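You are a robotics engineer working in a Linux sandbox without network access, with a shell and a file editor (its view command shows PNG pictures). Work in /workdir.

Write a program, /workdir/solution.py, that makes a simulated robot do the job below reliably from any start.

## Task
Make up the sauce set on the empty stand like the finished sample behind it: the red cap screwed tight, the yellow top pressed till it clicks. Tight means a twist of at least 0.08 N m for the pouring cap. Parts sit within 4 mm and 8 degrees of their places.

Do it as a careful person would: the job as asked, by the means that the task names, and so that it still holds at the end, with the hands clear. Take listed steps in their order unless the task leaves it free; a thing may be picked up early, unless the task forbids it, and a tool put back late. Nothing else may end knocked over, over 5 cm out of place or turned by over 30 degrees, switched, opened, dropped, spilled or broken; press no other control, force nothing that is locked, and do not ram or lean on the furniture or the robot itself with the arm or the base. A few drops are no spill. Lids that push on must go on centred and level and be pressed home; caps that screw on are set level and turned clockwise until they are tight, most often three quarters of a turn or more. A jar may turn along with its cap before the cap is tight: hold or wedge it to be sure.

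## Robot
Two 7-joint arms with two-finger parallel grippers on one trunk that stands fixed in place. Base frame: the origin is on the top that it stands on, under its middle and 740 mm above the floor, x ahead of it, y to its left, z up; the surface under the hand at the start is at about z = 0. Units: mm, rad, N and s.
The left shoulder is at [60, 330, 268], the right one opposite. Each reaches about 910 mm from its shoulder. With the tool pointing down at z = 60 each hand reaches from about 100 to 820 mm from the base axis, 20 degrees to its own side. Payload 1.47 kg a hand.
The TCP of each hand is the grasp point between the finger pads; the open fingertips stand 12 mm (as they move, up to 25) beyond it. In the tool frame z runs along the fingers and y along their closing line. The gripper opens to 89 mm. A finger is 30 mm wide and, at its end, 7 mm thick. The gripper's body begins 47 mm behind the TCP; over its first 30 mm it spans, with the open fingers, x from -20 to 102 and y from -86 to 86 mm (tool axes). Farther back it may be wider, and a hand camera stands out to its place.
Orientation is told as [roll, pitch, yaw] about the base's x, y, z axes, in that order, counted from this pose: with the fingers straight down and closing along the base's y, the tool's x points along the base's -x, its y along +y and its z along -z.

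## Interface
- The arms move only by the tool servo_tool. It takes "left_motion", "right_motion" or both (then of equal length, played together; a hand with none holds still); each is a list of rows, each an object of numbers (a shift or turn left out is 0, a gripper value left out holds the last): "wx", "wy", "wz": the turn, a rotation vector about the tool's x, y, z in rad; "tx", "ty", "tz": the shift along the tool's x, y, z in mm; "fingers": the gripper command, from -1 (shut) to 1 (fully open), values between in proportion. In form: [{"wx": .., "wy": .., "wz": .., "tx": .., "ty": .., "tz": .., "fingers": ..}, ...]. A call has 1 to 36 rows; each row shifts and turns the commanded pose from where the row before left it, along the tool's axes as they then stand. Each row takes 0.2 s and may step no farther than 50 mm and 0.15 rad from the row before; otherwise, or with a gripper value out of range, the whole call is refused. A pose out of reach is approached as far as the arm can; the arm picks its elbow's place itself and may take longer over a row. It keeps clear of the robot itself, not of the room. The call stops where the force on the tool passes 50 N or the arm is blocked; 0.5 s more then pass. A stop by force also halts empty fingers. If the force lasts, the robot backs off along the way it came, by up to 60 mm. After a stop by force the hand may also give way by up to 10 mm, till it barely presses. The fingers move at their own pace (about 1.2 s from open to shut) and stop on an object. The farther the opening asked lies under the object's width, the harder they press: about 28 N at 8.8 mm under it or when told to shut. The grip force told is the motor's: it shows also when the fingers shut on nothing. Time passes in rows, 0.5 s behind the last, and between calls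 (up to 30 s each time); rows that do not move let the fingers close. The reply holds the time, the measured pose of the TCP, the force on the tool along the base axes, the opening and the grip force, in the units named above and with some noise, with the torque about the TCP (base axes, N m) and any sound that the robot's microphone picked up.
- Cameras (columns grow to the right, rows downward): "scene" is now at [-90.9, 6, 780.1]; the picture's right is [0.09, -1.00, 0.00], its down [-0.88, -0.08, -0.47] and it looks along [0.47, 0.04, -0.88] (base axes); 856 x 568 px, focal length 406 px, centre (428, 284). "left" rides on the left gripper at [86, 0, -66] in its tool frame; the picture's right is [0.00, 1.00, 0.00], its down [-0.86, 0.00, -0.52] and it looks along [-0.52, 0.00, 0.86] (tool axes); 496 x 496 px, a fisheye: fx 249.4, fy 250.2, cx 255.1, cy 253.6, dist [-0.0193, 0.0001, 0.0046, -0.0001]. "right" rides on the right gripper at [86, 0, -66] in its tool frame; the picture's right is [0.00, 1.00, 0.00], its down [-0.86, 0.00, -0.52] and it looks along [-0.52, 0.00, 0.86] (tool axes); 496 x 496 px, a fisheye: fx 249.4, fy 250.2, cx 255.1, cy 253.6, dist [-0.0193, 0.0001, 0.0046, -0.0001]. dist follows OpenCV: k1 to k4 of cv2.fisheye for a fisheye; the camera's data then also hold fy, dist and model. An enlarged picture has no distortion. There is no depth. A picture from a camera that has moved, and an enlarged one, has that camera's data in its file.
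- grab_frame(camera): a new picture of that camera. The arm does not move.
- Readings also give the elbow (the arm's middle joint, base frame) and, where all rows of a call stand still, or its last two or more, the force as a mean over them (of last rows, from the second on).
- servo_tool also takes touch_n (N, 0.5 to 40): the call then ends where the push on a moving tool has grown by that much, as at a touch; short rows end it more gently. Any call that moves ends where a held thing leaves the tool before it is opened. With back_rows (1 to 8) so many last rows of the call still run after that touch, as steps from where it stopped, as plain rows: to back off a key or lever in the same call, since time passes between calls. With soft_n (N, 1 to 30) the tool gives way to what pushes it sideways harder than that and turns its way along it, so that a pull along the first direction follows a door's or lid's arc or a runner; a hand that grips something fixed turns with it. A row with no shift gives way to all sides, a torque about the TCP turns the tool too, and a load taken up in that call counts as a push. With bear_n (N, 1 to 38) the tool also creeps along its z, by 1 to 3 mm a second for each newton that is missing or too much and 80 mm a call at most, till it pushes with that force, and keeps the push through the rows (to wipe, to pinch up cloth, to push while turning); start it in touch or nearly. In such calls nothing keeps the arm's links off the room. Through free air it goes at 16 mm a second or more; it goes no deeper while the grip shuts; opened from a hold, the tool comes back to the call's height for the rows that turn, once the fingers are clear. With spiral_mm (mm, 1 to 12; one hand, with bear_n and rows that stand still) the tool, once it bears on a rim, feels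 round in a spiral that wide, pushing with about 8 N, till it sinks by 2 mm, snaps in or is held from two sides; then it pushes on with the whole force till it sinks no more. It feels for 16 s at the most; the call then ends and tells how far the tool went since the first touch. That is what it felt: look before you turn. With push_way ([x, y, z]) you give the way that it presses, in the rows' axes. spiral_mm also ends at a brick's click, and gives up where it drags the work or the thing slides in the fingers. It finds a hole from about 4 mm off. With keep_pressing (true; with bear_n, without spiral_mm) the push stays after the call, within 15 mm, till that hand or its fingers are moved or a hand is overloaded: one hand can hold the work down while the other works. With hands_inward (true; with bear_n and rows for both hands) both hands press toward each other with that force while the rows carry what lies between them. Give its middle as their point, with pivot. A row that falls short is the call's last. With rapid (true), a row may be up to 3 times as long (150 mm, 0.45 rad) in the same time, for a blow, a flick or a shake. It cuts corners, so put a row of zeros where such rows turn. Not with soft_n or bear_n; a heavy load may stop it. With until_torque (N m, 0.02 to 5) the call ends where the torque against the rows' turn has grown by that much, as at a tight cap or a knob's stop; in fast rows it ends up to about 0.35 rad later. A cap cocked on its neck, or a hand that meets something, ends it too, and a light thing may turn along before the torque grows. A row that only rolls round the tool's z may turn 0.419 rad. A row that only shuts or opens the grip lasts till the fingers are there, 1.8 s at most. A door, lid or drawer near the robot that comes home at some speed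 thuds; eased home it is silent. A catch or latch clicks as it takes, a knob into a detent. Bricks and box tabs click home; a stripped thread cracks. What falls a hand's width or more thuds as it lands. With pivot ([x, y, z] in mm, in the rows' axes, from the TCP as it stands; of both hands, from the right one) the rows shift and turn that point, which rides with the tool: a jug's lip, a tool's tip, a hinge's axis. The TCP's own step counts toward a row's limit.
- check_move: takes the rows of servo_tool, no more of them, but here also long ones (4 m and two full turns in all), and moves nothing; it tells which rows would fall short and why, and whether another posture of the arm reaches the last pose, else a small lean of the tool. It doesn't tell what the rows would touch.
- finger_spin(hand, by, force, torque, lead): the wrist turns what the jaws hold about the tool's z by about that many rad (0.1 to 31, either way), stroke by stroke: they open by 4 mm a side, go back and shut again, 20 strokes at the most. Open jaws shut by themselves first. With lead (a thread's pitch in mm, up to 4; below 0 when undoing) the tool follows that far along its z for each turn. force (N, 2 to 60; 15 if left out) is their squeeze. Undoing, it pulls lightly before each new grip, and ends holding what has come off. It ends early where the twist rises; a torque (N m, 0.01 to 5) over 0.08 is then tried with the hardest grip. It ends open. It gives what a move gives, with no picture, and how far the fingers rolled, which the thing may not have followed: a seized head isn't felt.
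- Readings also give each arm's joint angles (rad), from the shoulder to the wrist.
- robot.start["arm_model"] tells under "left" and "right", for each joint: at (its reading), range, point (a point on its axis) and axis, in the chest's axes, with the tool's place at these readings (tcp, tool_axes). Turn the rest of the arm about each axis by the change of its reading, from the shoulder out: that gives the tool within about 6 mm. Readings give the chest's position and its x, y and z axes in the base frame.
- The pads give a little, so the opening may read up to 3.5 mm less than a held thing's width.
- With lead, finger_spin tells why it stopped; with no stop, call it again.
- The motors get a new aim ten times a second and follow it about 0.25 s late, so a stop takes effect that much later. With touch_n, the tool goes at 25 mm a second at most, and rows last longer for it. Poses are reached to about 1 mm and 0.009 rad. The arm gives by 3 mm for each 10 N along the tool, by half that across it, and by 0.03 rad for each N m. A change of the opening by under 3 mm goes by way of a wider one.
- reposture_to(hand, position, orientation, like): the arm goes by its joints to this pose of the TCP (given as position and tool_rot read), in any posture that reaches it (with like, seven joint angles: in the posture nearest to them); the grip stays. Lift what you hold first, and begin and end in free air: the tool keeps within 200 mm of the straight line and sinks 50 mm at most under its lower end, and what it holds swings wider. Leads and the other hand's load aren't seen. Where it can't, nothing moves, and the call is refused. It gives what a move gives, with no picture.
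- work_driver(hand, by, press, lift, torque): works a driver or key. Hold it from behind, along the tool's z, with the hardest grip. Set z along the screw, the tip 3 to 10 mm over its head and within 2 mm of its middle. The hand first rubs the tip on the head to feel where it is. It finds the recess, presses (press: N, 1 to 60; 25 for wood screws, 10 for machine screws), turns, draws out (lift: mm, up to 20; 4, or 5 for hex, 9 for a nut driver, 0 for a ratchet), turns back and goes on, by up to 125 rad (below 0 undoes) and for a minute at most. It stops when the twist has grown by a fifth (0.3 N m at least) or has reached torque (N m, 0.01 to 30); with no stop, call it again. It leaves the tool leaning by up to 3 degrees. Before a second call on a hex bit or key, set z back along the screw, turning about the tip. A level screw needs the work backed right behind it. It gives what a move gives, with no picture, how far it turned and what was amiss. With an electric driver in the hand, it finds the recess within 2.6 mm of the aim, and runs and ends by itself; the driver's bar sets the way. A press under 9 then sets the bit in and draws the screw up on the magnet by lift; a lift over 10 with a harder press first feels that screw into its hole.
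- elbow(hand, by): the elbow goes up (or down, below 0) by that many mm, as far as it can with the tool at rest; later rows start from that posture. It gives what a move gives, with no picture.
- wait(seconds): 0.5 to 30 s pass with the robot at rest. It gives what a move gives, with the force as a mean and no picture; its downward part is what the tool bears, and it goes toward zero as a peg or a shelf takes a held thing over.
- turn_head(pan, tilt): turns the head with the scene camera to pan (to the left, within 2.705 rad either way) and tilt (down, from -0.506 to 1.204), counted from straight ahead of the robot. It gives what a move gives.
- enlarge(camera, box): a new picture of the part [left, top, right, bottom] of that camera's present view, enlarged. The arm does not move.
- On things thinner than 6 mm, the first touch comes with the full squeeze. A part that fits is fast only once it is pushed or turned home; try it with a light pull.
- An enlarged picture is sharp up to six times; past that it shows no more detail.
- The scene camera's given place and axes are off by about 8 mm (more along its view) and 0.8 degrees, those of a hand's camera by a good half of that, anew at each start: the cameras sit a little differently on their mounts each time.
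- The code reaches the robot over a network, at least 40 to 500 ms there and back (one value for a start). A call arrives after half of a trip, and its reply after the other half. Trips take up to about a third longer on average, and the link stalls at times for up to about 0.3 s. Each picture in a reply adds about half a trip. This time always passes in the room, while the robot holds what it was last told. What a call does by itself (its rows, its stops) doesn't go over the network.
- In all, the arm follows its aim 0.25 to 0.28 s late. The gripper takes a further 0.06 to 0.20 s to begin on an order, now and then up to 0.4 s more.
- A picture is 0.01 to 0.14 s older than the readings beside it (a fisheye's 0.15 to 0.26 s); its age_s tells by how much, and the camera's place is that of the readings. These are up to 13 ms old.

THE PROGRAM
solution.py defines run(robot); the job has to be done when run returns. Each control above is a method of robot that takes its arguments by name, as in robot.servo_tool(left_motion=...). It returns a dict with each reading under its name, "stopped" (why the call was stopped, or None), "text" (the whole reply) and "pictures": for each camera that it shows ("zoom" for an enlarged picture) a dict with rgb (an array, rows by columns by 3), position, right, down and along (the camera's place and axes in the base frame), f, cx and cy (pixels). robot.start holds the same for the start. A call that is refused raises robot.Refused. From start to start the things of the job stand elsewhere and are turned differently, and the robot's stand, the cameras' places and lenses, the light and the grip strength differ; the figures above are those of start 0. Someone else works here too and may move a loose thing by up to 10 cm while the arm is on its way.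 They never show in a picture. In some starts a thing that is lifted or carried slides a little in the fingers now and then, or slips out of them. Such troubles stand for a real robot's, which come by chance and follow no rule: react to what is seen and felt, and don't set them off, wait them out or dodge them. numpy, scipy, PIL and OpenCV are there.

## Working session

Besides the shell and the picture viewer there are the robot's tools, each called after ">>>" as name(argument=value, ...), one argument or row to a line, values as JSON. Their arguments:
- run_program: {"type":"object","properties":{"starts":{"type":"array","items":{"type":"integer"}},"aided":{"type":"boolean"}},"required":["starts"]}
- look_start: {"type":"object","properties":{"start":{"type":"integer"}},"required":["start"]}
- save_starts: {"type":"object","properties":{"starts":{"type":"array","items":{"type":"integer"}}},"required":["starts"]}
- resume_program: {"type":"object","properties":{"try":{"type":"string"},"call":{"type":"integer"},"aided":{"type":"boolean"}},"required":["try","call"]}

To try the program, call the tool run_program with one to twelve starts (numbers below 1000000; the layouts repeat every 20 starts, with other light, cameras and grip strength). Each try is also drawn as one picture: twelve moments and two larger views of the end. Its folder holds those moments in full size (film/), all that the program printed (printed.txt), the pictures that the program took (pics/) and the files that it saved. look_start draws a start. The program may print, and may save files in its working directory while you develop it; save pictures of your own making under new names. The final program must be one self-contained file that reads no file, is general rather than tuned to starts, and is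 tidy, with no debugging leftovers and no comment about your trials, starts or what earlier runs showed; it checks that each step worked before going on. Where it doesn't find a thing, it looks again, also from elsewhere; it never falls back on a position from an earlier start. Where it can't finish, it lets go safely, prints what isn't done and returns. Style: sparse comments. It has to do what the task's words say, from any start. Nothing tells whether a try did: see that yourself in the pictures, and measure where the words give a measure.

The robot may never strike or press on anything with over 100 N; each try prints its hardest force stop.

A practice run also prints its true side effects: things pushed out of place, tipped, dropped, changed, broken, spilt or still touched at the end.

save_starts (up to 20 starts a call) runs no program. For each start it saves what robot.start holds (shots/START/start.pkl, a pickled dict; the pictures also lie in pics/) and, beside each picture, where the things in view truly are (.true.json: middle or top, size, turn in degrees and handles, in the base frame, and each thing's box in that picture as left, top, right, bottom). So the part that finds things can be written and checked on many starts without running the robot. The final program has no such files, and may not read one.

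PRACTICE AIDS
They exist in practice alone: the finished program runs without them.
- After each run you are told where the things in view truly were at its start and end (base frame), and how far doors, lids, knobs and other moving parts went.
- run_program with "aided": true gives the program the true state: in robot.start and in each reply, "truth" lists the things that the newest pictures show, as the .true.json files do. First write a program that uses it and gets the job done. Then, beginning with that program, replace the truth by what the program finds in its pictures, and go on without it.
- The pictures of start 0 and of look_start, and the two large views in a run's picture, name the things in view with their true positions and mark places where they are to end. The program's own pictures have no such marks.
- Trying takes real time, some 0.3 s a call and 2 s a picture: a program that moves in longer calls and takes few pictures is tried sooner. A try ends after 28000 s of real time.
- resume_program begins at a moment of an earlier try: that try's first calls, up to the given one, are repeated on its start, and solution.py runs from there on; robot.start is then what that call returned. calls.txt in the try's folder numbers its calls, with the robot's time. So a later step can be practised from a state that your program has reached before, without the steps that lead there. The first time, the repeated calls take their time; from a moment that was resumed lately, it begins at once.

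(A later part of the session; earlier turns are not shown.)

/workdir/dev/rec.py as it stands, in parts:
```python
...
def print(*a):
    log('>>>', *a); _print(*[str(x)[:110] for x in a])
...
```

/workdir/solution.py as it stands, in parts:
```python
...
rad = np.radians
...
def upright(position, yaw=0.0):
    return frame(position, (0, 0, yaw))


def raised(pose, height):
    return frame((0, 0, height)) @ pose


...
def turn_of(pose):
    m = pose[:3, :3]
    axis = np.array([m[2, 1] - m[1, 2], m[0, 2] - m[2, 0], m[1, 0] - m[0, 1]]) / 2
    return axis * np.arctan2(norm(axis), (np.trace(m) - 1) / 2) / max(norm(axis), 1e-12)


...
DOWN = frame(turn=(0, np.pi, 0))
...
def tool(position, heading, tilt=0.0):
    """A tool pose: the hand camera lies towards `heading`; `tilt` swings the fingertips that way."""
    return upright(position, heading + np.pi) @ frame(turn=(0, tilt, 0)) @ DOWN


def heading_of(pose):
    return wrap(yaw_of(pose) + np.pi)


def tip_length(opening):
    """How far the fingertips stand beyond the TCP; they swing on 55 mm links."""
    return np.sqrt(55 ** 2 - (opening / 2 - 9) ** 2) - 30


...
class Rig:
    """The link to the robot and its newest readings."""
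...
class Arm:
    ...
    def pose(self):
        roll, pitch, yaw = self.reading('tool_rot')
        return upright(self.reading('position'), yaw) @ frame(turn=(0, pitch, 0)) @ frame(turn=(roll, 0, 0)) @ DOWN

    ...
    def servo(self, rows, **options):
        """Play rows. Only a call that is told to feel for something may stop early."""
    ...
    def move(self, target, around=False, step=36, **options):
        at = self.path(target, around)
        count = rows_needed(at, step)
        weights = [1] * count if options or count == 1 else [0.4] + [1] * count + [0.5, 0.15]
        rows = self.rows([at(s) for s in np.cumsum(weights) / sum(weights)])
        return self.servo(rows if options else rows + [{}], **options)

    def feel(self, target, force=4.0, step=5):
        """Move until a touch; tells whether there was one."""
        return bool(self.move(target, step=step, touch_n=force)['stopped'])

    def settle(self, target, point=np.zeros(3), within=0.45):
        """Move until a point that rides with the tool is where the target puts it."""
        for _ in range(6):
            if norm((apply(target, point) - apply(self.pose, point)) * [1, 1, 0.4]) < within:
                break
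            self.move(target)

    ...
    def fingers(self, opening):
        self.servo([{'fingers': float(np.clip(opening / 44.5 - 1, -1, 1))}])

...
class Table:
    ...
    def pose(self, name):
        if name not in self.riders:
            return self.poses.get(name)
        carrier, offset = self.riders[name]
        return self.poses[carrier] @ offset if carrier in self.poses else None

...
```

```bash
cd /workdir && cp dev/final_v2.py solution.py && cat >> solution.py <<'E'


def run(robot):
    np.set_printoptions(precision=2, suppress=True)
    now = [robot.start]
    side = 'left' if now[0]['left_position'][2] < now[0]['right_position'][2] else 'right'
    def go(rows, tag, **o):
        r = robot.servo_tool(**{side + '_motion': rows}, **o); now[0] = r
        print(tag, r[side + '_position'], r[side + '_contact_force'], r.get('heard'), str(r['stopped'])[:60])
    def truth():
        r = robot.grab_frame(camera=side)
        print([(t['name'], t['centre'], t['foot_top_z'], t['tilt']) for t in r['truth'] if t['name'] in ('shaker top', 'spice tin')])
    def height(tag):
        go([{'tz': -5}, {}], 'up')
        go([{'tz': 0.3}] * 30, tag + ' touch', touch_n=2)
        go([{}] * 6, tag + ' bear', bear_n=2)
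    print(side, now[0][side + '_position']); truth()
    go([{'tz': 0.3}] * 30, 'touch', touch_n=2)
    go([{}] * 6, 'before bear', bear_n=2)
    go([{'tz': -6}, {}], 'up')
    go([{'tz': 1}] * 15, 'press14', touch_n=14); truth()
    height('after14')
    go([{'tz': 1}] * 15, 'press25', touch_n=25); truth()
    height('after25')
    go([{}] * 15, 'bear30', bear_n=30); truth()
    height('after30')
    go([{'tz': -25}] * 2, 'up'); truth()
E
```

```text
(no output)
```

>>> resume_program(
  try="034_start125",
  call=351,
  aided=true,
)

```text
start 125: the program ran to its end; ended at 628 s after 21 calls; force stops 0; side effects: none; picture: runs/035_start125/film.png
truly, at the start (base frame, mm): sauce stand middle [300.0, -70.0, 15.0], turned 171.0 degrees; sauce bottle middle [72.0, -208.0, 44.0], turned 79.0 degrees; spice tin middle [206.0, 297.0, 31.0], turned -126.0 degrees; mustard pot middle [343.0, -283.0, 23.0], turned 106.0 degrees; toothpick pot middle [394.0, 61.0, 33.0], turned -68.0 degrees; table number sign middle [290.0, 209.0, 66.0], turned -77.0 degrees; mustard pot lid middle [296.0, 86.0, 14.0], turned 59.0 degrees; pouring cap middle [90.0, 25.0, 17.0], turned -52.0 degrees; shaker top middle [321.0, -202.0, 7.0], turned -157.0 degrees; sample pouring cap middle [514.0, 62.0, 101.0], turned -90.0 degrees; sample sauce bottle middle [514.0, 62.0, 54.0], turned -90.0 degrees; sample shaker top middle [514.0, -6.0, 69.0], turned 0.0 degrees; sign holder middle [290.0, 209.0, 12.0], turned -77.0 degrees; sample mustard pot lid middle [514.0, -70.0, 63.0], turned -90.0 degrees; sample spice tin middle [514.0, -6.0, 41.0], turned 0.0 degrees; sample toothpick pot middle [514.0, -130.0, 43.0], turned -90.0 degrees
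truly, at the end (base frame, mm): sauce stand middle [300.0, -69.0, 15.0], turned 171.0 degrees; sauce bottle middle [393.0, -69.0, 54.0], turned -21.0 degrees; spice tin middle [327.0, -57.0, 41.0], turned -100.0 degrees; mustard pot middle [264.0, -47.0, 33.0], turned -22.0 degrees; toothpick pot middle [205.0, -38.0, 43.0], turned -108.0 degrees; table number sign middle [290.0, 209.0, 66.0], turned -77.0 degrees; mustard pot lid middle [263.0, -47.0, 63.0], turned 139.0 degrees; shaker top middle [327.0, -57.0, 69.0], turned -75.0 degrees; sample mustard pot lid middle [514.0, -70.0, 63.0], turned -90.0 degrees; sample shaker top middle [514.0, -6.0, 69.0], turned 0.0 degrees; sample mustard pot middle [514.0, -70.0, 33.0], turned -90.0 degrees; sample spice tin middle [514.0, -6.0, 41.0], turned 0.0 degrees; sample pouring cap middle [514.0, 62.0, 101.0], turned -90.0 degrees; sample toothpick pot middle [514.0, -130.0, 43.0], turned -90.0 degrees; sample sauce bottle middle [514.0, 62.0, 54.0], turned -90.0 degrees; sample sauce stand middle [530.0, -30.0, 15.0], turned -90.0 degrees
right [325.6, -57.1, 108.3]
[('spice tin', [326.0, -57.0, 41.0], [10.0, 71.0], 0), ('shaker top', [326.0, -57.0, 70.0], [63.0, 77.0], 0)]
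touch [325.8, -56.9, 101.7] [0.5, 0.1, 0.4] None stopped in row 24 (right hand): the force on the tool change
before bear [326.2, -56.5, 101.6] [0.0, 0.1, 3.6] None None
up [325.6, -56.8, 106.9] [-0.2, 0.1, 0.4] None None
press14 [326.8, -56.7, 100.4] [-0.4, 0.5, 0.0] snap stopped in row 14 (right hand): the force on the tool change
[('spice tin', [326.0, -57.0, 41.0], [10.0, 71.0], 0), ('shaker top', [326.0, -57.0, 69.0], [62.0, 76.0], 0)]
up [326.2, -57.2, 105.7] [0.5, 0.4, 0.2] None None
after14 touch [326.2, -57.0, 100.5] [0.8, 0.1, -0.2] None stopped in row 20 (right hand): the force on the tool change
after14 bear [326.3, -56.9, 100.4] [-0.6, -1.0, 2.0] None None
press25 [326.4, -56.6, 100.4] [-0.6, 0.0, 1.6] None stopped in row 13 (right hand): the force on the tool change
[('spice tin', [327.0, -57.0, 41.0], [10.0, 71.0], 0), ('shaker top', [327.0, -57.0, 69.0], [62.0, 76.0], 0)]
up [325.7, -56.8, 104.8] [0.1, -0.2, -0.2] None None
after25 touch [326.1, -56.7, 100.6] [0.8, -0.3, 0.4] None stopped in row 18 (right hand): the force on the tool change
after25 bear [326.2, -56.6, 100.5] [-0.1, 0.0, 2.1] None None
bear30 [327.5, -55.4, 100.2] [-8.0, -6.9, 30.2] None None
[('spice tin', [328.0, -56.0, 40.0], [9.0, 72.0], 2), ('shaker top', [328.0, -55.0, 69.0], [61.0, 77.0], 2)]
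up [327.8, -54.5, 100.1] [-3.4, -2.4, 18.2] None None
after30 touch [327.3, -55.8, 100.8] [-0.2, 0.5, 1.4] None stopped in row 4 (right hand): the force on the tool changed
after30 bear [326.3, -56.8, 100.6] [-0.3, 0.5, 2.7] None None
up [325.9, -57.4, 149.8] [-0.2, -0.7, 0.2] None None
[('spice tin', [327.0, -57.0, 41.0], [10.0, 71.0], 0), ('shaker top', [327.0, -57.0, 69.0], [62.0, 76.0], 0)]
```

```bash
cd /workdir && cp dev/final_v2.py solution.py && cat >> solution.py <<'E'


def run(robot):
    np.set_printoptions(precision=2, suppress=True)
    now = [robot.start]
    print({k: v for k, v in robot.start.items() if k in ('heard', 'stopped', 'right_contact_force')})
    side = 'left' if now[0]['left_position'][2] < now[0]['right_position'][2] else 'right'
    def go(rows, tag, **o):
        r = robot.servo_tool(**{side + '_motion': rows}, **o); now[0] = r
        print(tag, r[side + '_position'], r[side + '_contact_force'], r.get('heard'), str(r['stopped'])[:60])
    def truth():
        r = robot.grab_frame(camera=side)
        print([(t['name'], t['centre'], t['foot_top_z'], t['tilt']) for t in r['truth'] if t['name'] in ('shaker top', 'spice tin')])
    def height(tag):
        go([{'tz': -5}, {}], 'up'); truth()
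        go([{'tz': 0.3}] * 30, tag + ' touch', touch_n=2)
        go([{}] * 6, tag + ' bear', bear_n=2)
    print(side, now[0][side + '_position']); truth()
    height('after the first press')
    go([{'tz': 1}] * 15, 'press14', touch_n=14); truth()
    height('after14')
    go([{'tz': 1}] * 15, 'press20', touch_n=20); truth()
    height('after20')
    go([{'tz': -25}] * 2, 'up'); truth()
E
```

```text
(no output)
```

>>> resume_program(
  try="034_start125",
  call=352,
  aided=true,
)

```text
start 125: the program ran to its end; ended at 621 s after 19 calls; force stops 0; side effects: none; picture: runs/036_start125/film.png
truly, at the start (base frame, mm): sauce stand middle [300.0, -70.0, 15.0], turned 171.0 degrees; sauce bottle middle [72.0, -208.0, 44.0], turned 79.0 degrees; spice tin middle [206.0, 297.0, 31.0], turned -126.0 degrees; mustard pot middle [343.0, -283.0, 23.0], turned 106.0 degrees; toothpick pot middle [394.0, 61.0, 33.0], turned -68.0 degrees; table number sign middle [290.0, 209.0, 66.0], turned -77.0 degrees; mustard pot lid middle [296.0, 86.0, 14.0], turned 59.0 degrees; pouring cap middle [90.0, 25.0, 17.0], turned -52.0 degrees; shaker top middle [321.0, -202.0, 7.0], turned -157.0 degrees; sample pouring cap middle [514.0, 62.0, 101.0], turned -90.0 degrees; sample sauce bottle middle [514.0, 62.0, 54.0], turned -90.0 degrees; sample shaker top middle [514.0, -6.0, 69.0], turned 0.0 degrees; sign holder middle [290.0, 209.0, 12.0], turned -77.0 degrees; sample mustard pot lid middle [514.0, -70.0, 63.0], turned -90.0 degrees; sample spice tin middle [514.0, -6.0, 41.0], turned 0.0 degrees; sample toothpick pot middle [514.0, -130.0, 43.0], turned -90.0 degrees
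truly, at the end (base frame, mm): sauce stand middle [300.0, -69.0, 15.0], turned 171.0 degrees; sauce bottle middle [393.0, -69.0, 54.0], turned -21.0 degrees; spice tin middle [327.0, -57.0, 41.0], turned -100.0 degrees; mustard pot middle [263.0, -47.0, 33.0], turned -22.0 degrees; toothpick pot middle [204.0, -38.0, 43.0], turned -108.0 degrees; table number sign middle [290.0, 209.0, 66.0], turned -77.0 degrees; mustard pot lid middle [262.0, -48.0, 63.0], turned 139.0 degrees; shaker top middle [327.0, -57.0, 70.0], turned -75.0 degrees; sample shaker top middle [514.0, -6.0, 69.0], turned 0.0 degrees; sample mustard pot lid middle [514.0, -70.0, 63.0], turned -90.0 degrees; sample spice tin middle [514.0, -6.0, 41.0], turned 0.0 degrees; sample mustard pot middle [514.0, -70.0, 33.0], turned -90.0 degrees; sample pouring cap middle [514.0, 62.0, 101.0], turned -90.0 degrees; sample toothpick pot middle [514.0, -130.0, 43.0], turned -90.0 degrees; sample sauce bottle middle [514.0, 62.0, 54.0], turned -90.0 degrees; sample sauce stand middle [530.0, -30.0, 15.0], turned -90.0 degrees
{'stopped': "stopped in row 16 (right hand): the force on the tool changed by as much as was asked; the commanded pose now lies on the row's line, as far along as the tool got", 'right_contact_force': [-0.1, 0.3, 1.1], 'heard': 'snap'}
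right [326.5, -56.1, 101.9]
[('spice tin', [326.0, -57.0, 41.0], [10.0, 71.0], 0), ('shaker top', [326.0, -57.0, 70.0], [63.0, 77.0], 0)]
up [325.9, -56.9, 106.7] [0.5, 0.2, 0.0] None None
[('spice tin', [326.0, -57.0, 41.0], [10.0, 71.0], 0), ('shaker top', [326.0, -57.0, 70.0], [63.0, 77.0], 0)]
after the first press touch [326.0, -56.6, 101.8] [0.1, -1.1, 0.5] None stopped in row 18 (right hand): the force on the tool change
after the first press bear [326.1, -56.4, 101.7] [0.4, 0.1, 2.7] None None
press14 [326.4, -56.0, 101.7] [0.0, -0.1, 0.1] None stopped in row 8 (right hand): the force on the tool changed
[('spice tin', [327.0, -57.0, 41.0], [10.0, 71.0], 0), ('shaker top', [327.0, -57.0, 70.0], [63.0, 77.0], 0)]
up [325.6, -56.8, 106.4] [-0.3, -0.1, -0.6] None None
[('spice tin', [327.0, -57.0, 41.0], [10.0, 71.0], 0), ('shaker top', [327.0, -57.0, 70.0], [63.0, 77.0], 0)]
after14 touch [325.9, -56.6, 101.8] [-1.0, -0.2, 0.6] None stopped in row 18 (right hand): the force on the tool change
after14 bear [326.0, -56.4, 101.7] [-0.9, -0.9, 3.1] None None
press20 [326.2, -55.9, 101.7] [0.9, 0.1, 1.1] None stopped in row 10 (right hand): the force on the tool change
[('spice tin', [327.0, -57.0, 41.0], [10.0, 71.0], 0), ('shaker top', [327.0, -57.0, 70.0], [63.0, 77.0], 0)]
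up [325.8, -56.4, 106.1] [-0.3, 0.0, 0.2] None None
[('spice tin', [327.0, -57.0, 41.0], [10.0, 71.0], 0), ('shaker top', [327.0, -57.0, 70.0], [63.0, 77.0], 0)]
after20 touch [325.8, -56.3, 101.7] [0.2, -0.7, 0.2] None stopped in row 20 (right hand): the force on the tool change
after20 bear [325.9, -56.2, 101.6] [-0.4, -0.9, 2.1] None None
up [325.1, -55.9, 151.0] [0.2, -0.4, -0.7] None None
[('spice tin', [327.0, -57.0, 41.0], [10.0, 71.0], 0), ('shaker top', [327.0, -57.0, 70.0], [63.0, 77.0], 0)]
```

```bash
cd /workdir && cat > dev/probe_head.py <<'E'


def run(robot):
    now = [robot.start]
    side = 'left' if now[0]['left_position'][2] < now[0]['right_position'][2] else 'right'
    def go(rows, tag, quiet=False, **o):
        r = robot.servo_tool(**{side + '_motion': rows}, **o); now[0] = r
        if not quiet: print(tag, r[side + '_position'], r[side + '_contact_force'], r.get('heard', ''), str(r['stopped'] or '')[:18])
        return r
    def truth():
        r = robot.grab_frame(camera=side)
        print([(t['centre'], t['foot_top_z'], t['tilt']) for t in r['truth'] if t['name'] in ('shaker top', 'spice tin')])
    def height():
        go([{'tz': -6}, {}], 'up', True)
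        go([{'tz': 0.3}] * 36, 'touch', True, touch_n=2)
        go([{}] * 6, 'HEIGHT', bear_n=2); truth()
E
cp dev/final_v2.py solution.py && cat dev/probe_head.py >> solution.py && cat >> solution.py <<'E'
    go([{'tz': 1}] * 5, 'near')
    for i in range(16):
        go([{'tz': 0.7}, {}, {}], i)
    height()
E
```

```text
(no output)
```

>>> resume_program(
  try="034_start125",
  call=351,
  aided=true,
)

```text
start 125: the program ran to its end; ended at 614 s after 21 calls; force stops 0; side effects: set shaker is still touched; picture: runs/037_start125/film.png
truly, at the start (base frame, mm): sauce stand middle [300.0, -70.0, 15.0], turned 171.0 degrees; sauce bottle middle [72.0, -208.0, 44.0], turned 79.0 degrees; spice tin middle [206.0, 297.0, 31.0], turned -126.0 degrees; mustard pot middle [343.0, -283.0, 23.0], turned 106.0 degrees; toothpick pot middle [394.0, 61.0, 33.0], turned -68.0 degrees; table number sign middle [290.0, 209.0, 66.0], turned -77.0 degrees; mustard pot lid middle [296.0, 86.0, 14.0], turned 59.0 degrees; pouring cap middle [90.0, 25.0, 17.0], turned -52.0 degrees; shaker top middle [321.0, -202.0, 7.0], turned -157.0 degrees; sample pouring cap middle [514.0, 62.0, 101.0], turned -90.0 degrees; sample sauce bottle middle [514.0, 62.0, 54.0], turned -90.0 degrees; sample shaker top middle [514.0, -6.0, 69.0], turned 0.0 degrees; sign holder middle [290.0, 209.0, 12.0], turned -77.0 degrees; sample mustard pot lid middle [514.0, -70.0, 63.0], turned -90.0 degrees; sample spice tin middle [514.0, -6.0, 41.0], turned 0.0 degrees; sample toothpick pot middle [514.0, -130.0, 43.0], turned -90.0 degrees
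truly, at the end (base frame, mm): sauce stand middle [300.0, -69.0, 15.0], turned 171.0 degrees; sauce bottle middle [393.0, -69.0, 54.0], turned -21.0 degrees; spice tin middle [326.0, -57.0, 41.0], turned -100.0 degrees; mustard pot middle [263.0, -47.0, 33.0], turned -22.0 degrees; toothpick pot middle [204.0, -38.0, 43.0], turned -108.0 degrees; table number sign middle [290.0, 209.0, 66.0], turned -77.0 degrees; mustard pot lid middle [262.0, -48.0, 63.0], turned 139.0 degrees; pouring cap middle [393.0, -69.0, 101.0], turned -92.0 degrees; shaker top middle [326.0, -57.0, 69.0], turned -75.0 degrees; sample mustard pot lid middle [514.0, -70.0, 63.0], turned -90.0 degrees; sample shaker top middle [514.0, -6.0, 69.0], turned 0.0 degrees; sample mustard pot middle [514.0, -70.0, 33.0], turned -90.0 degrees; sample spice tin middle [514.0, -6.0, 41.0], turned 0.0 degrees; sample toothpick pot middle [514.0, -130.0, 43.0], turned -90.0 degrees; sample pouring cap middle [514.0, 62.0, 101.0], turned -90.0 degrees; sample sauce stand middle [530.0, -30.0, 15.0], turned -90.0 degrees
near [325.8, -56.6, 103.2] [0.5, 0.0, 0.5]  
0 [325.6, -56.8, 102.4] [-0.2, 0.0, 0.2]  
1 [325.7, -56.7, 102.4] [-0.2, 0.1, 0.4]  
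2 [325.8, -56.6, 101.9] [-0.3, 0.5, 0.8]  
3 [325.9, -56.5, 101.9] [0.7, 0.1, 2.6]  
4 [326.3, -56.4, 101.5] [0.3, -0.2, 3.8]  
5 [326.6, -56.6, 101.5] [-0.9, -0.4, 3.8]  
6 [326.6, -56.2, 101.4] [-0.5, -0.6, 6.1]  
7 [326.7, -56.1, 101.3] [-0.8, 1.1, 7.5]  
8 [326.7, -56.0, 101.3] [0.4, -0.3, 7.8]  
9 [326.8, -55.5, 101.2] [-0.8, 0.1, 9.9]  
10 [326.7, -55.4, 100.4] [-1.1, -1.3, 11.3] snap 
11 [326.7, -55.4, 100.4] [-1.6, -1.2, 9.9]  
12 [326.8, -55.3, 100.4] [-1.3, -2.2, 12.8]  
13 [327.0, -55.5, 100.4] [-3.3, -0.4, 13.7]  
14 [327.0, -55.5, 100.4] [-3.0, -1.6, 13.8]  
15 [327.2, -55.1, 100.3] [-4.3, -2.4, 17.2]  
HEIGHT [326.0, -57.0, 100.4] [-0.6, -0.3, 2.7]  
[([326.0, -57.0, 41.0], [10.0, 71.0], 0), ([326.0, -57.0, 69.0], [62.0, 76.0], 0)]
```

```bash
cd /workdir && cp dev/final_v2.py solution.py && cat dev/probe_head.py >> solution.py && cat >> solution.py <<'E'
    go([{'tz': 0.94}] * 10, 'ten rows', touch_n=14); truth()
    for i in range(4):
        go([{'tz': 0.94}] * 2, i, touch_n=14)
    height()
    go([{'tz': -20}], 'up', True)
E
```

```text
(no output)
```

>>> resume_program(
  try="034_start125",
  call=351,
  aided=true,
)

```text
start 125: the program ran to its end; ended at 600 s after 11 calls; force stops 0; side effects: none; picture: runs/038_start125/film.png
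truly, at the start (base frame, mm): sauce stand middle [300.0, -70.0, 15.0], turned 171.0 degrees; sauce bottle middle [72.0, -208.0, 44.0], turned 79.0 degrees; spice tin middle [206.0, 297.0, 31.0], turned -126.0 degrees; mustard pot middle [343.0, -283.0, 23.0], turned 106.0 degrees; toothpick pot middle [394.0, 61.0, 33.0], turned -68.0 degrees; table number sign middle [290.0, 209.0, 66.0], turned -77.0 degrees; mustard pot lid middle [296.0, 86.0, 14.0], turned 59.0 degrees; pouring cap middle [90.0, 25.0, 17.0], turned -52.0 degrees; shaker top middle [321.0, -202.0, 7.0], turned -157.0 degrees; sample pouring cap middle [514.0, 62.0, 101.0], turned -90.0 degrees; sample sauce bottle middle [514.0, 62.0, 54.0], turned -90.0 degrees; sample shaker top middle [514.0, -6.0, 69.0], turned 0.0 degrees; sign holder middle [290.0, 209.0, 12.0], turned -77.0 degrees; sample mustard pot lid middle [514.0, -70.0, 63.0], turned -90.0 degrees; sample spice tin middle [514.0, -6.0, 41.0], turned 0.0 degrees; sample toothpick pot middle [514.0, -130.0, 43.0], turned -90.0 degrees
truly, at the end (base frame, mm): sauce stand middle [300.0, -69.0, 15.0], turned 171.0 degrees; sauce bottle middle [392.0, -69.0, 54.0], turned -21.0 degrees; spice tin middle [326.0, -57.0, 41.0], turned -100.0 degrees; mustard pot middle [263.0, -48.0, 33.0], turned -22.0 degrees; toothpick pot middle [204.0, -38.0, 43.0], turned -108.0 degrees; table number sign middle [290.0, 209.0, 66.0], turned -77.0 degrees; mustard pot lid middle [262.0, -48.0, 63.0], turned 139.0 degrees; pouring cap middle [392.0, -69.0, 101.0], turned -92.0 degrees; shaker top middle [326.0, -57.0, 69.0], turned -75.0 degrees; sample mustard pot lid middle [514.0, -70.0, 63.0], turned -90.0 degrees; sample shaker top middle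 [514.0, -6.0, 69.0], turned 0.0 degrees; sample mustard pot middle [514.0, -70.0, 33.0], turned -90.0 degrees; sample spice tin middle [514.0, -6.0, 41.0], turned 0.0 degrees; sample toothpick pot middle [514.0, -130.0, 43.0], turned -90.0 degrees; sample pouring cap middle [514.0, 62.0, 101.0], turned -90.0 degrees; sample sauce stand middle [530.0, -30.0, 15.0], turned -90.0 degrees
ten rows [326.3, -56.1, 101.6] [-0.1, -0.5, 4.8]  
[([326.0, -57.0, 40.0], [10.0, 71.0], 0), ([326.0, -57.0, 70.0], [63.0, 77.0], 0)]
0 [326.6, -55.9, 101.4] [-0.4, -0.3, 8.7]  
1 [326.7, -55.7, 100.2] [-2.0, -1.3, 11.1] snap 
2 [326.8, -55.5, 100.1] [-2.3, -2.0, 12.1]  
3 [327.1, -55.3, 100.0] [-4.5, -3.9, 17.6]  
HEIGHT [325.7, -57.1, 100.3] [-0.2, -0.6, 3.1]  
[([326.0, -57.0, 41.0], [10.0, 71.0], 0), ([326.0, -57.0, 69.0], [62.0, 76.0], 0)]
```

```bash
cd /workdir && cp dev/final_v2.py solution.py && cat dev/probe_head.py >> solution.py && cat >> solution.py <<'E'
    go([{'tz': 0.94}] * 16, 'all rows', touch_n=14); truth()
    height()
    go([{'tz': -20}], 'up', True)
E
```

```text
(no output)
```

>>> resume_program(
  try="034_start125",
  call=351,
  aided=true,
)

```text
start 125: the program ran to its end; ended at 597 s after 7 calls; force stops 0; side effects: none; picture: runs/039_start125/film.png
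truly, at the start (base frame, mm): sauce stand middle [300.0, -70.0, 15.0], turned 171.0 degrees; sauce bottle middle [72.0, -208.0, 44.0], turned 79.0 degrees; spice tin middle [206.0, 297.0, 31.0], turned -126.0 degrees; mustard pot middle [343.0, -283.0, 23.0], turned 106.0 degrees; toothpick pot middle [394.0, 61.0, 33.0], turned -68.0 degrees; table number sign middle [290.0, 209.0, 66.0], turned -77.0 degrees; mustard pot lid middle [296.0, 86.0, 14.0], turned 59.0 degrees; pouring cap middle [90.0, 25.0, 17.0], turned -52.0 degrees; shaker top middle [321.0, -202.0, 7.0], turned -157.0 degrees; sample pouring cap middle [514.0, 62.0, 101.0], turned -90.0 degrees; sample sauce bottle middle [514.0, 62.0, 54.0], turned -90.0 degrees; sample shaker top middle [514.0, -6.0, 69.0], turned 0.0 degrees; sign holder middle [290.0, 209.0, 12.0], turned -77.0 degrees; sample mustard pot lid middle [514.0, -70.0, 63.0], turned -90.0 degrees; sample spice tin middle [514.0, -6.0, 41.0], turned 0.0 degrees; sample toothpick pot middle [514.0, -130.0, 43.0], turned -90.0 degrees
truly, at the end (base frame, mm): sauce stand middle [300.0, -70.0, 15.0], turned 171.0 degrees; sauce bottle middle [392.0, -69.0, 54.0], turned -21.0 degrees; spice tin middle [326.0, -57.0, 41.0], turned -100.0 degrees; mustard pot middle [263.0, -48.0, 33.0], turned -22.0 degrees; toothpick pot middle [204.0, -39.0, 43.0], turned -108.0 degrees; table number sign middle [290.0, 209.0, 66.0], turned -77.0 degrees; mustard pot lid middle [262.0, -48.0, 63.0], turned 139.0 degrees; shaker top middle [326.0, -57.0, 69.0], turned -75.0 degrees; sample mustard pot lid middle [514.0, -70.0, 63.0], turned -90.0 degrees; sample shaker top middle [514.0, -6.0, 69.0], turned 0.0 degrees; sample mustard pot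 middle [514.0, -70.0, 33.0], turned -90.0 degrees; sample spice tin middle [514.0, -6.0, 41.0], turned 0.0 degrees; sample toothpick pot middle [514.0, -130.0, 43.0], turned -90.0 degrees; sample pouring cap middle [514.0, 62.0, 101.0], turned -90.0 degrees; sample sauce stand middle [530.0, -30.0, 15.0], turned -90.0 degrees; sample sauce bottle middle [514.0, 62.0, 54.0], turned -90.0 degrees
all rows [326.7, -55.3, 100.4] [-1.6, -2.1, 12.9] snap 
[([327.0, -56.0, 40.0], [10.0, 71.0], 1), ([327.0, -56.0, 69.0], [62.0, 76.0], 1)]
HEIGHT [326.6, -57.4, 100.6] [-0.5, 1.1, 2.2]  
[([326.0, -57.0, 41.0], [10.0, 71.0], 1), ([326.0, -58.0, 69.0], [62.0, 77.0], 1)]
```

```bash
cd /workdir && cp dev/final_v2.py solution.py && cat dev/probe_head.py >> solution.py && cat >> solution.py <<'E'
    z = lambda: now[0][side + '_position'][2]
    go([{'tz': -12}, {}], 'up', True)
    go([{'fingers': 50 / 44.5 - 1}], 'open', True)
    go([{'tz': (z() - (66 + tip_length(37))) / 8}] * 8 + [{}], 'down', touch_n=4)
    r = go([{'fingers': 27 / 44.5 - 1}], 'grip'); print(r[side + '_opening'], r[side + '_grip_force']); truth()
    go([{'tz': -2}] * 4 + [{}], 'lift'); truth()
    go([{'wz': 0.05}] * 6 + [{}], 'turn')
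    print([(t['name'], t['yaw']) for t in robot.grab_frame(camera=side)['truth'] if t['name'] in ('shaker top', 'spice tin')])
    go([{'wz': -0.05}] * 6 + [{}], 'turn', True)
    go([{'tz': 1}] * 12, 'down', touch_n=3)
    go([{'fingers': 50 / 44.5 - 1}], 'open', True)
    go([{'tz': -10}, {'tz': -15}, {}], 'up', True)
    go([{'fingers': -1}], 'shut', True)
    go([{'tz': 1}] * 25, 'touch', touch_n=2)
    for f in (12, 20, 30, 38):
        go([{}] * 8, f, bear_n=f)
    height()
    go([{'tz': -20}], 'up', True)
E
```

```text
(no output)
```

>>> resume_program(
  try="034_start125",
  call=352,
  aided=true,
)

```text
start 125: the program ran to its end; ended at 629 s after 24 calls; force stops 0; side effects: none; picture: runs/040_start125/film.png
truly, at the start (base frame, mm): sauce stand middle [300.0, -70.0, 15.0], turned 171.0 degrees; sauce bottle middle [72.0, -208.0, 44.0], turned 79.0 degrees; spice tin middle [206.0, 297.0, 31.0], turned -126.0 degrees; mustard pot middle [343.0, -283.0, 23.0], turned 106.0 degrees; toothpick pot middle [394.0, 61.0, 33.0], turned -68.0 degrees; table number sign middle [290.0, 209.0, 66.0], turned -77.0 degrees; mustard pot lid middle [296.0, 86.0, 14.0], turned 59.0 degrees; pouring cap middle [90.0, 25.0, 17.0], turned -52.0 degrees; shaker top middle [321.0, -202.0, 7.0], turned -157.0 degrees; sample pouring cap middle [514.0, 62.0, 101.0], turned -90.0 degrees; sample sauce bottle middle [514.0, 62.0, 54.0], turned -90.0 degrees; sample shaker top middle [514.0, -6.0, 69.0], turned 0.0 degrees; sign holder middle [290.0, 209.0, 12.0], turned -77.0 degrees; sample mustard pot lid middle [514.0, -70.0, 63.0], turned -90.0 degrees; sample spice tin middle [514.0, -6.0, 41.0], turned 0.0 degrees; sample toothpick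 pot middle [514.0, -130.0, 43.0], turned -90.0 degrees
truly, at the end (base frame, mm): sauce stand middle [300.0, -69.0, 15.0], turned 171.0 degrees; sauce bottle middle [393.0, -68.0, 54.0], turned -21.0 degrees; spice tin middle [328.0, -56.0, 41.0], turned -100.0 degrees; mustard pot middle [264.0, -47.0, 33.0], turned -22.0 degrees; toothpick pot middle [205.0, -38.0, 43.0], turned -108.0 degrees; table number sign middle [290.0, 209.0, 66.0], turned -77.0 degrees; mustard pot lid middle [263.0, -47.0, 63.0], turned 139.0 degrees; pouring cap middle [393.0, -68.0, 101.0], turned -92.0 degrees; shaker top middle [327.0, -56.0, 70.0], turned -75.0 degrees; sample mustard pot lid middle [514.0, -70.0, 63.0], turned -90.0 degrees; sample shaker top middle [514.0, -6.0, 69.0], turned 0.0 degrees; sample mustard pot middle [514.0, -70.0, 33.0], turned -90.0 degrees; sample spice tin middle [514.0, -6.0, 41.0], turned 0.0 degrees; sample toothpick pot middle [514.0, -130.0, 43.0], turned -90.0 degrees; sample pouring cap middle [514.0, 62.0, 101.0], turned -90.0 degrees; sample sauce stand middle [530.0, -30.0, 15.0], turned -90.0 degrees
down [326.2, -56.8, 90.8] [-0.2, -1.1, -0.3]  
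grip [326.2, -56.8, 90.9] [0.3, -0.3, 0.6]  
37.2 24.6
[([326.0, -57.0, 41.0], [10.0, 71.0], 0), ([326.0, -57.0, 70.0], [63.0, 77.0], 0)]
lift [325.8, -57.7, 98.6] [-0.5, 0.8, -0.2]  
[([326.0, -58.0, 48.0], [18.0, 79.0], 0), ([326.0, -58.0, 78.0], [71.0, 85.0], 0)]
turn [325.9, -57.2, 98.6] [-0.7, -0.8, -0.1]  
[('spice tin', -117.0), ('shaker top', -92.0)]
down [325.9, -56.4, 90.9] [-0.3, -0.9, 1.2]  stopped in row 11 
touch [326.5, -56.5, 101.8] [-0.7, 0.6, 1.3]  stopped in row 16 
12 [326.9, -56.1, 101.6] [-1.9, -2.5, 13.3]  
20 [327.4, -55.5, 101.7] [-5.7, -5.9, 22.1]  
30 [327.7, -55.3, 101.6] [-5.7, -7.4, 29.0]  
38 [328.1, -54.4, 101.5] [-8.6, -10.2, 37.9]  
HEIGHT [328.6, -53.4, 101.8] [-0.1, 0.4, 1.1]  
[([328.0, -56.0, 41.0], [10.0, 71.0], 0), ([327.0, -56.0, 70.0], [63.0, 77.0], 0)]
```

```bash
cd /workdir && for d in runs/0*; do f=$d/log.txt; [ -f $f ] || f=$d/printed.txt; l=$(grep -h "FINAL top" $f 2>/dev/null | tail -1); [ -n "$l" ] && echo "$(basename $d | cut -c1-3) $(echo $l | sed 's/.*FINAL top//; s/[][]/ /g' | awk '{print $3}') $(grep -c "snap" $f)"; done | awk '$3>0 {k=$1" z="$2; n[k]++} END {for (k in n) print k, n[k]}' | sort; sed -n '/def click/,/# -- the whole/p' dev/src_024/e_job.py; grep -hE " press | top \[" runs/024*/log.txt | cut -c1-120 | head -12
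```

```text
019 z=0. 2
019 z=1. 2
020 z=0. 11
020 z=1. 1
024 z=0. 11
024 z=1. 1
026 z=0. 3
026 z=1. 1
027 z=0. 3
028 z=0. 3
028 z=1. 1
031 z=0. 1
032 z=0. 12
    def click(self):
        table = self.table
        top = table.pose('top')
        crown, obstacles = top[:3, 3] + [0, 0, SHAPES['top'].height], table.bodies('top', 'tin')
        cost, arm, press = min(((self.cost(arm, pose, 0, obstacles), arm, pose) for arm in self.arms for pose in
                                (fingertips_at(crown, heading, 0, 0) for heading in HEADINGS)), key=first)
        if cost == np.inf:
            raise Trouble('there is no room to press the yellow top')
        self.tried.append((arm, press))
        self.go_over(arm, press, 40)
        if 'stand' not in table.poses or apart(top, table.pose('top')) > 10:
            raise Trouble('the stand has moved')
        arm.move(raised(press, 50))
        view = arm.look(crown, 70)
        self.measure_stand(view)
        press = frame((self.measure([view], 'top', (2, 2, 2, 0, 0, 0)) - top)[:3, 3] * [1, 1, 0]) @ press
        arm.fingers(0)
        arm.settle(raised(press, 6))
        for force, depth in ((2, 5), (14, 9), (14, 14)):
            if depth < 14 or 'snap' not in self.rig.sounds:
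                arm.feel(raised(press, -depth), force, step=1)
                log('press', arm.pose[:3, 3] - press[:3, 3], arm.reading('contact_force'), self.rig.sounds)
        arm.move(raised(press, 50), step=15)
        arm.fingers(40)
        view = arm.look(crown, 70)
        self.measure_stand(view)
        table.put('top', self.measure([view], 'top', (2, 2, 2, 0, 0, 0)), 'stand')
        log('top', (table.pose('top') - table.home('top'))[:3, 3])
        if 'snap' not in self.rig.sounds:
            raise Trouble('the yellow top has not clicked')

    # -- the whole
 565.6 #313    HELD top [ 293. -255.   26.] 35.6 28.5 [-0.3  0.7  0.4]
 567.8 #314    HELD top [ 295. -254.   50.] 35.6 27.9 [ 0.5 -0.4 -0.1]
 599.1 #332    HELD top [ 278. -282.   26.] 37.0 27.6 [ 0.6 -0.3 -0.8]
 601.6 #333    HELD top [ 278. -282.   52.] 37.0 27.5 [-0.5  0.2  0. ]
 605.7 #334    HELD top [ 277. -284.  174.] 37.0 28.0 [0.  0.5 0.1]
 610.5 #337    HELD top [280.  62. 176.] 37.0 27.6 [ 0.2 -0.2 -0.3]
 612.3 #339    HELD top [278.  63. 109.] 37.0 27.7 [-0.5  0.4  0.2]
 613.4 #340    HELD top [280.  62.  98.] 37.0 27.9 [-0.1  0.3 -0.1]
 614.5 #341    HELD top [279.  62.  99.] 37.0 27.6 [ 0.2  0.4 -0.2]
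 616.6 #342    HELD top [280.  62.  99.] 37.0 27.9 [ 0.1 -1.  -0.3]
 618.5 #343    HELD top [280.  61.  94.] 37.0 28.4 [-0.5  0.9  0.4]
 620.3 #345    HELD top [279.  62. 108.] 37.0 27.5 [-0.1 -0.1 -0.2]
```

```bash
cd /workdir && for d in runs/0[12]*; do f=$d/log.txt; [ -f $f ] || f=$d/printed.txt; l=$(grep -h "FINAL top" $f 2>/dev/null | tail -1 | sed 's/.*FINAL top//; s/[][]/ /g' | awk '{print $3}'); if [ "$l" = "1." ]; then echo "== $d"; grep -E " press |snap|down top|inspect top|#[0-9]+ top \[" $f | cut -c1-140; fi; done; echo; echo "--- seated ones"; grep -hE "#[0-9]+ press " runs/024*/log.txt runs/024*/printed.txt 2>/dev/null | cut -c1-100 | head -14
```

```text
== runs/019_start0
 356.5 #189 down top True 3.13 [ 0.1  1.2 -0.5]
 369.0 #198 down top True -1.28 [-0.8 -0.2  1.3]
 372.5 #201 inspect top [0.46 1.14 1.85] 0.0 0.0
 400.4 #216    REPLY servo_tool {'heard': 'snap'}
 400.4 #216 press [ 0.22 -0.32 -0.46] [ 0.4 -1.   0.6] snap
 404.5 #219 top [0.68 0.17 2.6 ]
== runs/019_start1
 597.9 #368 down top False -0.8 [-0.2 -0.4  2.3]
 599.7 #369    REPLY servo_tool {'heard': 'snap'}
 601.6 #371 inspect top [0.24 0.1  2.02] 0.0 0.0
 626.6 #385 top [ 0.01 -0.48  2.52]
== runs/020_start7
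 661.1 #389 down top True 4.38 [-0.2 -1.3  0.4] [1.05 0.73]
 669.1 #394 down top True -0.86 [-0.8  0.8  1.2] [0.27 0.5 ]
 672.1 #397 inspect top [0.32 1.56 2.19] 0.0 0.0
 696.4 #409    REPLY servo_tool {'heard': 'snap'}
 696.4 #409 press [ 0.33 -0.08 -0.56] [ 0.2 -0.4  1.3] snap
 698.9 #410 press [ 0.03 -0.28 -0.56] [ 0.6 -1.4  1.1] snap
 703.0 #413 top [ 0.29 -0.25  2.41]
== runs/024_start43
 650.1 #364 down top True -0.61 [-0.4  0.4  0.9] [ 0.5  -1.58]
 654.0 #367 inspect top [ 0.65 -1.06  2.33] 0.0 0.0
 676.8 #382    REPLY servo_tool {'heard': 'snap'}
 676.8 #382 press [ 0.52  1.57 -0.46] [-0.1 -0.2  0.4] snap
 679.3 #383 press [ 0.52  1.27 -0.86] [-0.1 -0.9 12.6] snap
 683.2 #386 top [ 0.69 -0.83  2.66]
== runs/026_start58
 507.7 #338 down top True 4.65 [-0.2  0.6  0.5] [0.51 0.12]
 518.8 #347 down top True -0.88 [0.7 0.1 1.2] [0.04 0.79]
 521.6 #350 inspect top [0.08 1.14 1.89] 0.0 0.0
 543.4 #365    REPLY servo_tool {'heard': 'snap'}
 543.4 #365 press [-0.09 -0.2  -0.44] [0.7 0.7 1.1] snap
 545.7 #366 press [ 0.71 -0.7  -0.14] [-0.3  0.   1.2] snap
 549.2 #369 top [0.19 0.19 2.71]
== runs/028_start8
1109.5 #567 down top True 5.36 [ 0.  -0.4  1.7] [0.26 0.63]
1116.9 #571 down top True -0.81 [-0.5 -0.5  1.4] [-0.21  0.81]
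1120.7 #574 inspect top [-0.34 -2.15  2.57] 0.0 0.0
1151.7 #593    REPLY servo_tool {'heard': 'snap'}
1151.7 #593 press [-0.65 -1.04 -0.36] [-0.8  0.5  1.1] thudsnap
1154.0 #594 press [ 0.45 -1.04 -0.56] [-0.3  0.1  0.2] thudsnap
1158.2 #597 top [-0.12 -3.19  2.42]

--- seated ones
 656.9 #367 press [ 0.94  0.1  -0.56] [-0.8 -0.3 -0.4] 
 659.7 #368 press [ 0.64 -0.5  -1.56] [-0.1  0.1  0.8] snap
 598.8 #355 press [ 1.51 -0.09 -0.46] [-0.4  1.1  0.9] 
 601.5 #356 press [ 1.31 -0.99 -1.86] [-0.6 -0.4  1.9] snap
 676.8 #382 press [ 0.52  1.57 -0.46] [-0.1 -0.2  0.4] snap
 679.3 #383 press [ 0.52  1.27 -0.86] [-0.1 -0.9 12.6] snap
 637.6 #367 press [-0.71 -0.46 -0.46] [0.5 0.6 0.8] 
 640.2 #368 press [ 1.29  0.94 -1.86] [-1.9 -2.  11.3] snap
 675.5 #427 press [-0.41 -0.25 -0.56] [ 0.1 -0.2  1.2] 
 678.1 #428 press [ 0.19 -0.15 -1.86] [-0.4  0.   0.2] snap
 734.9 #374 press [-0.04 -0.51 -0.36] [ 0.2 -0.8  0. ] 
 737.6 #375 press [ 0.56 -0.41 -1.66] [-0.8 -0.1 -0.3] snap
 761.3 #419 press [ 0.53 -0.14 -0.46] [-0.2 -0.9  0.2] 
 763.9 #420 press [ 0.53  0.46 -1.76] [-0.8 -2.4 12.7] snap
```

```bash
cd /workdir && cp dev/final_v2.py solution.py && cat dev/probe_head.py >> solution.py && cat >> solution.py <<'E'
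    g = np.random.default_rng(0); home = np.array(now[0][side + '_position'])
    yaw = now[0][side + '_tool_rot'][2]; R = (upright((0, 0, 0), yaw) @ DOWN)[:3, :3]
    for step, count in ((0.25, 60), (0.5, 30), (1.0, 40)):
        heard = False
        for i in range(count):
            aim = home + [*g.uniform(-1.5, 1.5, 2), -g.uniform(1.5, 3)]
            d = R.T @ (aim - now[0][side + '_position'])
            go([dict(tx=d[0], ty=d[1], tz=d[2]), {}], 'up', True)
            r = go([{'tz': step}] * min(36, int(9 / step)), 'touch', True, touch_n=2)
            heard = r.get('heard')
            if heard or not r['stopped']: print(step, i, heard, r[side + '_position'], r[side + '_contact_force'])
            if heard: break
        print('step', step, 'touches', i + 1, 'heard', heard)
        if heard: break
    height()
    go([{'tz': -20}], 'up', True)
E
```

```text
(no output)
```

>>> resume_program(
  try="034_start125",
  call=351,
  aided=true,
)

```text
start 125: the program ran to its end; ended at 1245 s after 265 calls; force stops 0; side effects: none; picture: runs/041_start125/film.png
truly, at the start (base frame, mm): sauce stand middle [300.0, -70.0, 15.0], turned 171.0 degrees; sauce bottle middle [72.0, -208.0, 44.0], turned 79.0 degrees; spice tin middle [206.0, 297.0, 31.0], turned -126.0 degrees; mustard pot middle [343.0, -283.0, 23.0], turned 106.0 degrees; toothpick pot middle [394.0, 61.0, 33.0], turned -68.0 degrees; table number sign middle [290.0, 209.0, 66.0], turned -77.0 degrees; mustard pot lid middle [296.0, 86.0, 14.0], turned 59.0 degrees; pouring cap middle [90.0, 25.0, 17.0], turned -52.0 degrees; shaker top middle [321.0, -202.0, 7.0], turned -157.0 degrees; sample pouring cap middle [514.0, 62.0, 101.0], turned -90.0 degrees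; sample sauce bottle middle [514.0, 62.0, 54.0], turned -90.0 degrees; sample shaker top middle [514.0, -6.0, 69.0], turned 0.0 degrees; sign holder middle [290.0, 209.0, 12.0], turned -77.0 degrees; sample mustard pot lid middle [514.0, -70.0, 63.0], turned -90.0 degrees; sample spice tin middle [514.0, -6.0, 41.0], turned 0.0 degrees; sample toothpick pot middle [514.0, -130.0, 43.0], turned -90.0 degrees
truly, at the end (base frame, mm): sauce stand middle [300.0, -69.0, 15.0], turned 171.0 degrees; sauce bottle middle [392.0, -69.0, 54.0], turned -21.0 degrees; spice tin middle [326.0, -56.0, 41.0], turned -100.0 degrees; mustard pot middle [263.0, -48.0, 33.0], turned -22.0 degrees; toothpick pot middle [204.0, -38.0, 43.0], turned -108.0 degrees; table number sign middle [290.0, 209.0, 66.0], turned -77.0 degrees; mustard pot lid middle [262.0, -48.0, 63.0], turned 139.0 degrees; pouring cap middle [392.0, -69.0, 101.0], turned -92.0 degrees; shaker top middle [326.0, -57.0, 70.0], turned -75.0 degrees; sample mustard pot lid middle [514.0, -70.0, 63.0], turned -90.0 degrees; sample shaker top middle [514.0, -6.0, 69.0], turned 0.0 degrees; sample mustard pot middle [514.0, -70.0, 33.0], turned -90.0 degrees; sample spice tin middle [514.0, -6.0, 41.0], turned 0.0 degrees; sample toothpick pot middle [514.0, -130.0, 43.0], turned -90.0 degrees; sample pouring cap middle [514.0, 62.0, 101.0], turned -90.0 degrees; sample sauce stand middle [530.0, -30.0, 15.0], turned -90.0 degrees
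step 0.25 touches 60 heard None
step 0.5 touches 30 heard None
step 1.0 touches 40 heard None
HEIGHT [325.4, -55.9, 101.5] [-0.2, -1.4, 1.9]  
[([326.0, -56.0, 41.0], [10.0, 71.0], 0), ([326.0, -57.0, 70.0], [63.0, 77.0], 0)]
```

```bash
cd /workdir && cp dev/final_v2.py solution.py && cat dev/probe_head.py >> solution.py && cat >> solution.py <<'E'
    robot.start.setdefault('pictures', {})[side] = robot.grab_frame(camera=side)['pictures'][side]
    rig = Rig(robot); arm = Arm(rig, side); g = np.random.default_rng(1)
    here = arm.pose; print('lean', np.degrees(turn_of(here @ DOWN)), np.degrees(heading_of(here)))
    heading = round(np.degrees(heading_of(here)) / 15) * rad(15)
    for i in range(50):
        press = tool(here[:3, 3] + [*g.uniform(-0.6, 0.6, 2) * (1 + 2 * (i > 9)), -6], heading)
        if i: arm.settle(raised(press, 6))
        arm.feel(raised(press, -9), 2 if i % 2 else 4, step=1)
        if rig.sounds: break
        if i % 5 == 4:
            arm.move(raised(press, 30)); arm.fingers(40); arm.fingers(0)
    print('touches', i + 1, rig.sounds, arm.pose[:3, 3])
    now[0] = rig.now
    height()
    go([{'tz': -20}], 'up', True)
E
```

```text
(no output)
```

>>> resume_program(
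  try="034_start125",
  call=351,
  aided=true,
)

```text
start 125: the program ran to its end; ended at 612 s after 16 calls; force stops 0; side effects: none; picture: runs/042_start125/film.png
truly, at the start (base frame, mm): sauce stand middle [300.0, -70.0, 15.0], turned 171.0 degrees; sauce bottle middle [72.0, -208.0, 44.0], turned 79.0 degrees; spice tin middle [206.0, 297.0, 31.0], turned -126.0 degrees; mustard pot middle [343.0, -283.0, 23.0], turned 106.0 degrees; toothpick pot middle [394.0, 61.0, 33.0], turned -68.0 degrees; table number sign middle [290.0, 209.0, 66.0], turned -77.0 degrees; mustard pot lid middle [296.0, 86.0, 14.0], turned 59.0 degrees; pouring cap middle [90.0, 25.0, 17.0], turned -52.0 degrees; shaker top middle [321.0, -202.0, 7.0], turned -157.0 degrees; sample pouring cap middle [514.0, 62.0, 101.0], turned -90.0 degrees; sample sauce bottle middle [514.0, 62.0, 54.0], turned -90.0 degrees; sample shaker top middle [514.0, -6.0, 69.0], turned 0.0 degrees; sign holder middle [290.0, 209.0, 12.0], turned -77.0 degrees; sample mustard pot lid middle [514.0, -70.0, 63.0], turned -90.0 degrees; sample spice tin middle [514.0, -6.0, 41.0], turned 0.0 degrees; sample toothpick pot middle [514.0, -130.0, 43.0], turned -90.0 degrees
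truly, at the end (base frame, mm): sauce stand middle [300.0, -69.0, 15.0], turned 171.0 degrees; sauce bottle middle [392.0, -69.0, 54.0], turned -21.0 degrees; spice tin middle [326.0, -57.0, 41.0], turned -100.0 degrees; mustard pot middle [263.0, -48.0, 33.0], turned -22.0 degrees; toothpick pot middle [204.0, -39.0, 43.0], turned -108.0 degrees; table number sign middle [290.0, 209.0, 66.0], turned -77.0 degrees; mustard pot lid middle [262.0, -48.0, 63.0], turned 139.0 degrees; shaker top middle [326.0, -57.0, 70.0], turned -74.0 degrees; sample mustard pot lid middle [514.0, -70.0, 63.0], turned -90.0 degrees; sample shaker top middle [514.0, -6.0, 69.0], turned 0.0 degrees; sample mustard pot middle [514.0, -70.0, 33.0], turned -90.0 degrees; sample spice tin middle [514.0, -6.0, 41.0], turned 0.0 degrees; sample toothpick pot middle [514.0, -130.0, 43.0], turned -90.0 degrees; sample pouring cap middle [514.0, 62.0, 101.0], turned -90.0 degrees; sample sauce stand middle [530.0, -30.0, 15.0], turned -90.0 degrees; sample sauce bottle middle [514.0, 62.0, 54.0], turned -90.0 degrees
lean [  0.41354527   0.06262759 -14.6680557 ] 165.33147829117067
touches 3 snap [325.  -56.9 101.7]
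HEIGHT [325.3, -56.7, 101.8] [-0.4, -1.7, 2.2]  
[([326.0, -57.0, 41.0], [10.0, 71.0], 0), ([326.0, -57.0, 70.0], [63.0, 77.0], 0)]
```

```bash
cd /workdir && cp dev/final_v2.py solution.py && cat dev/probe_head.py >> solution.py && cat >> solution.py <<'E'
    robot.start.setdefault('pictures', {})[side] = robot.grab_frame(camera=side)['pictures'][side]
    rig = Rig(robot); arm = Arm(rig, side); g = np.random.default_rng(1)
    here = arm.pose
    heading = round(np.degrees(heading_of(here)) / 15) * rad(15)
    for mode, count in (('slow straight', 25), ('straight', 25), ('slanted', 25)):
        for i in range(count):
            press = tool(here[:3, 3] + [*g.uniform(-0.6, 0.6, 2), -6], heading)
            arm.settle(raised(press, 6))
            if rig.sounds: print('while settling'); break
            if mode == 'slanted': arm.feel(raised(press, -9), 4, step=1)
            elif mode == 'straight': arm.servo([{'tz': 1}] * 15, touch_n=4)
            else: arm.servo([{'tz': 0.35}] * 36, touch_n=4)
            if rig.sounds: break
        print(mode, 'touches', i + 1, rig.sounds, arm.pose[:3, 3])
        if rig.sounds: break
    now[0] = rig.now
    height()
    go([{'tz': -20}], 'up', True)
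E
```

```text
(no output)
```

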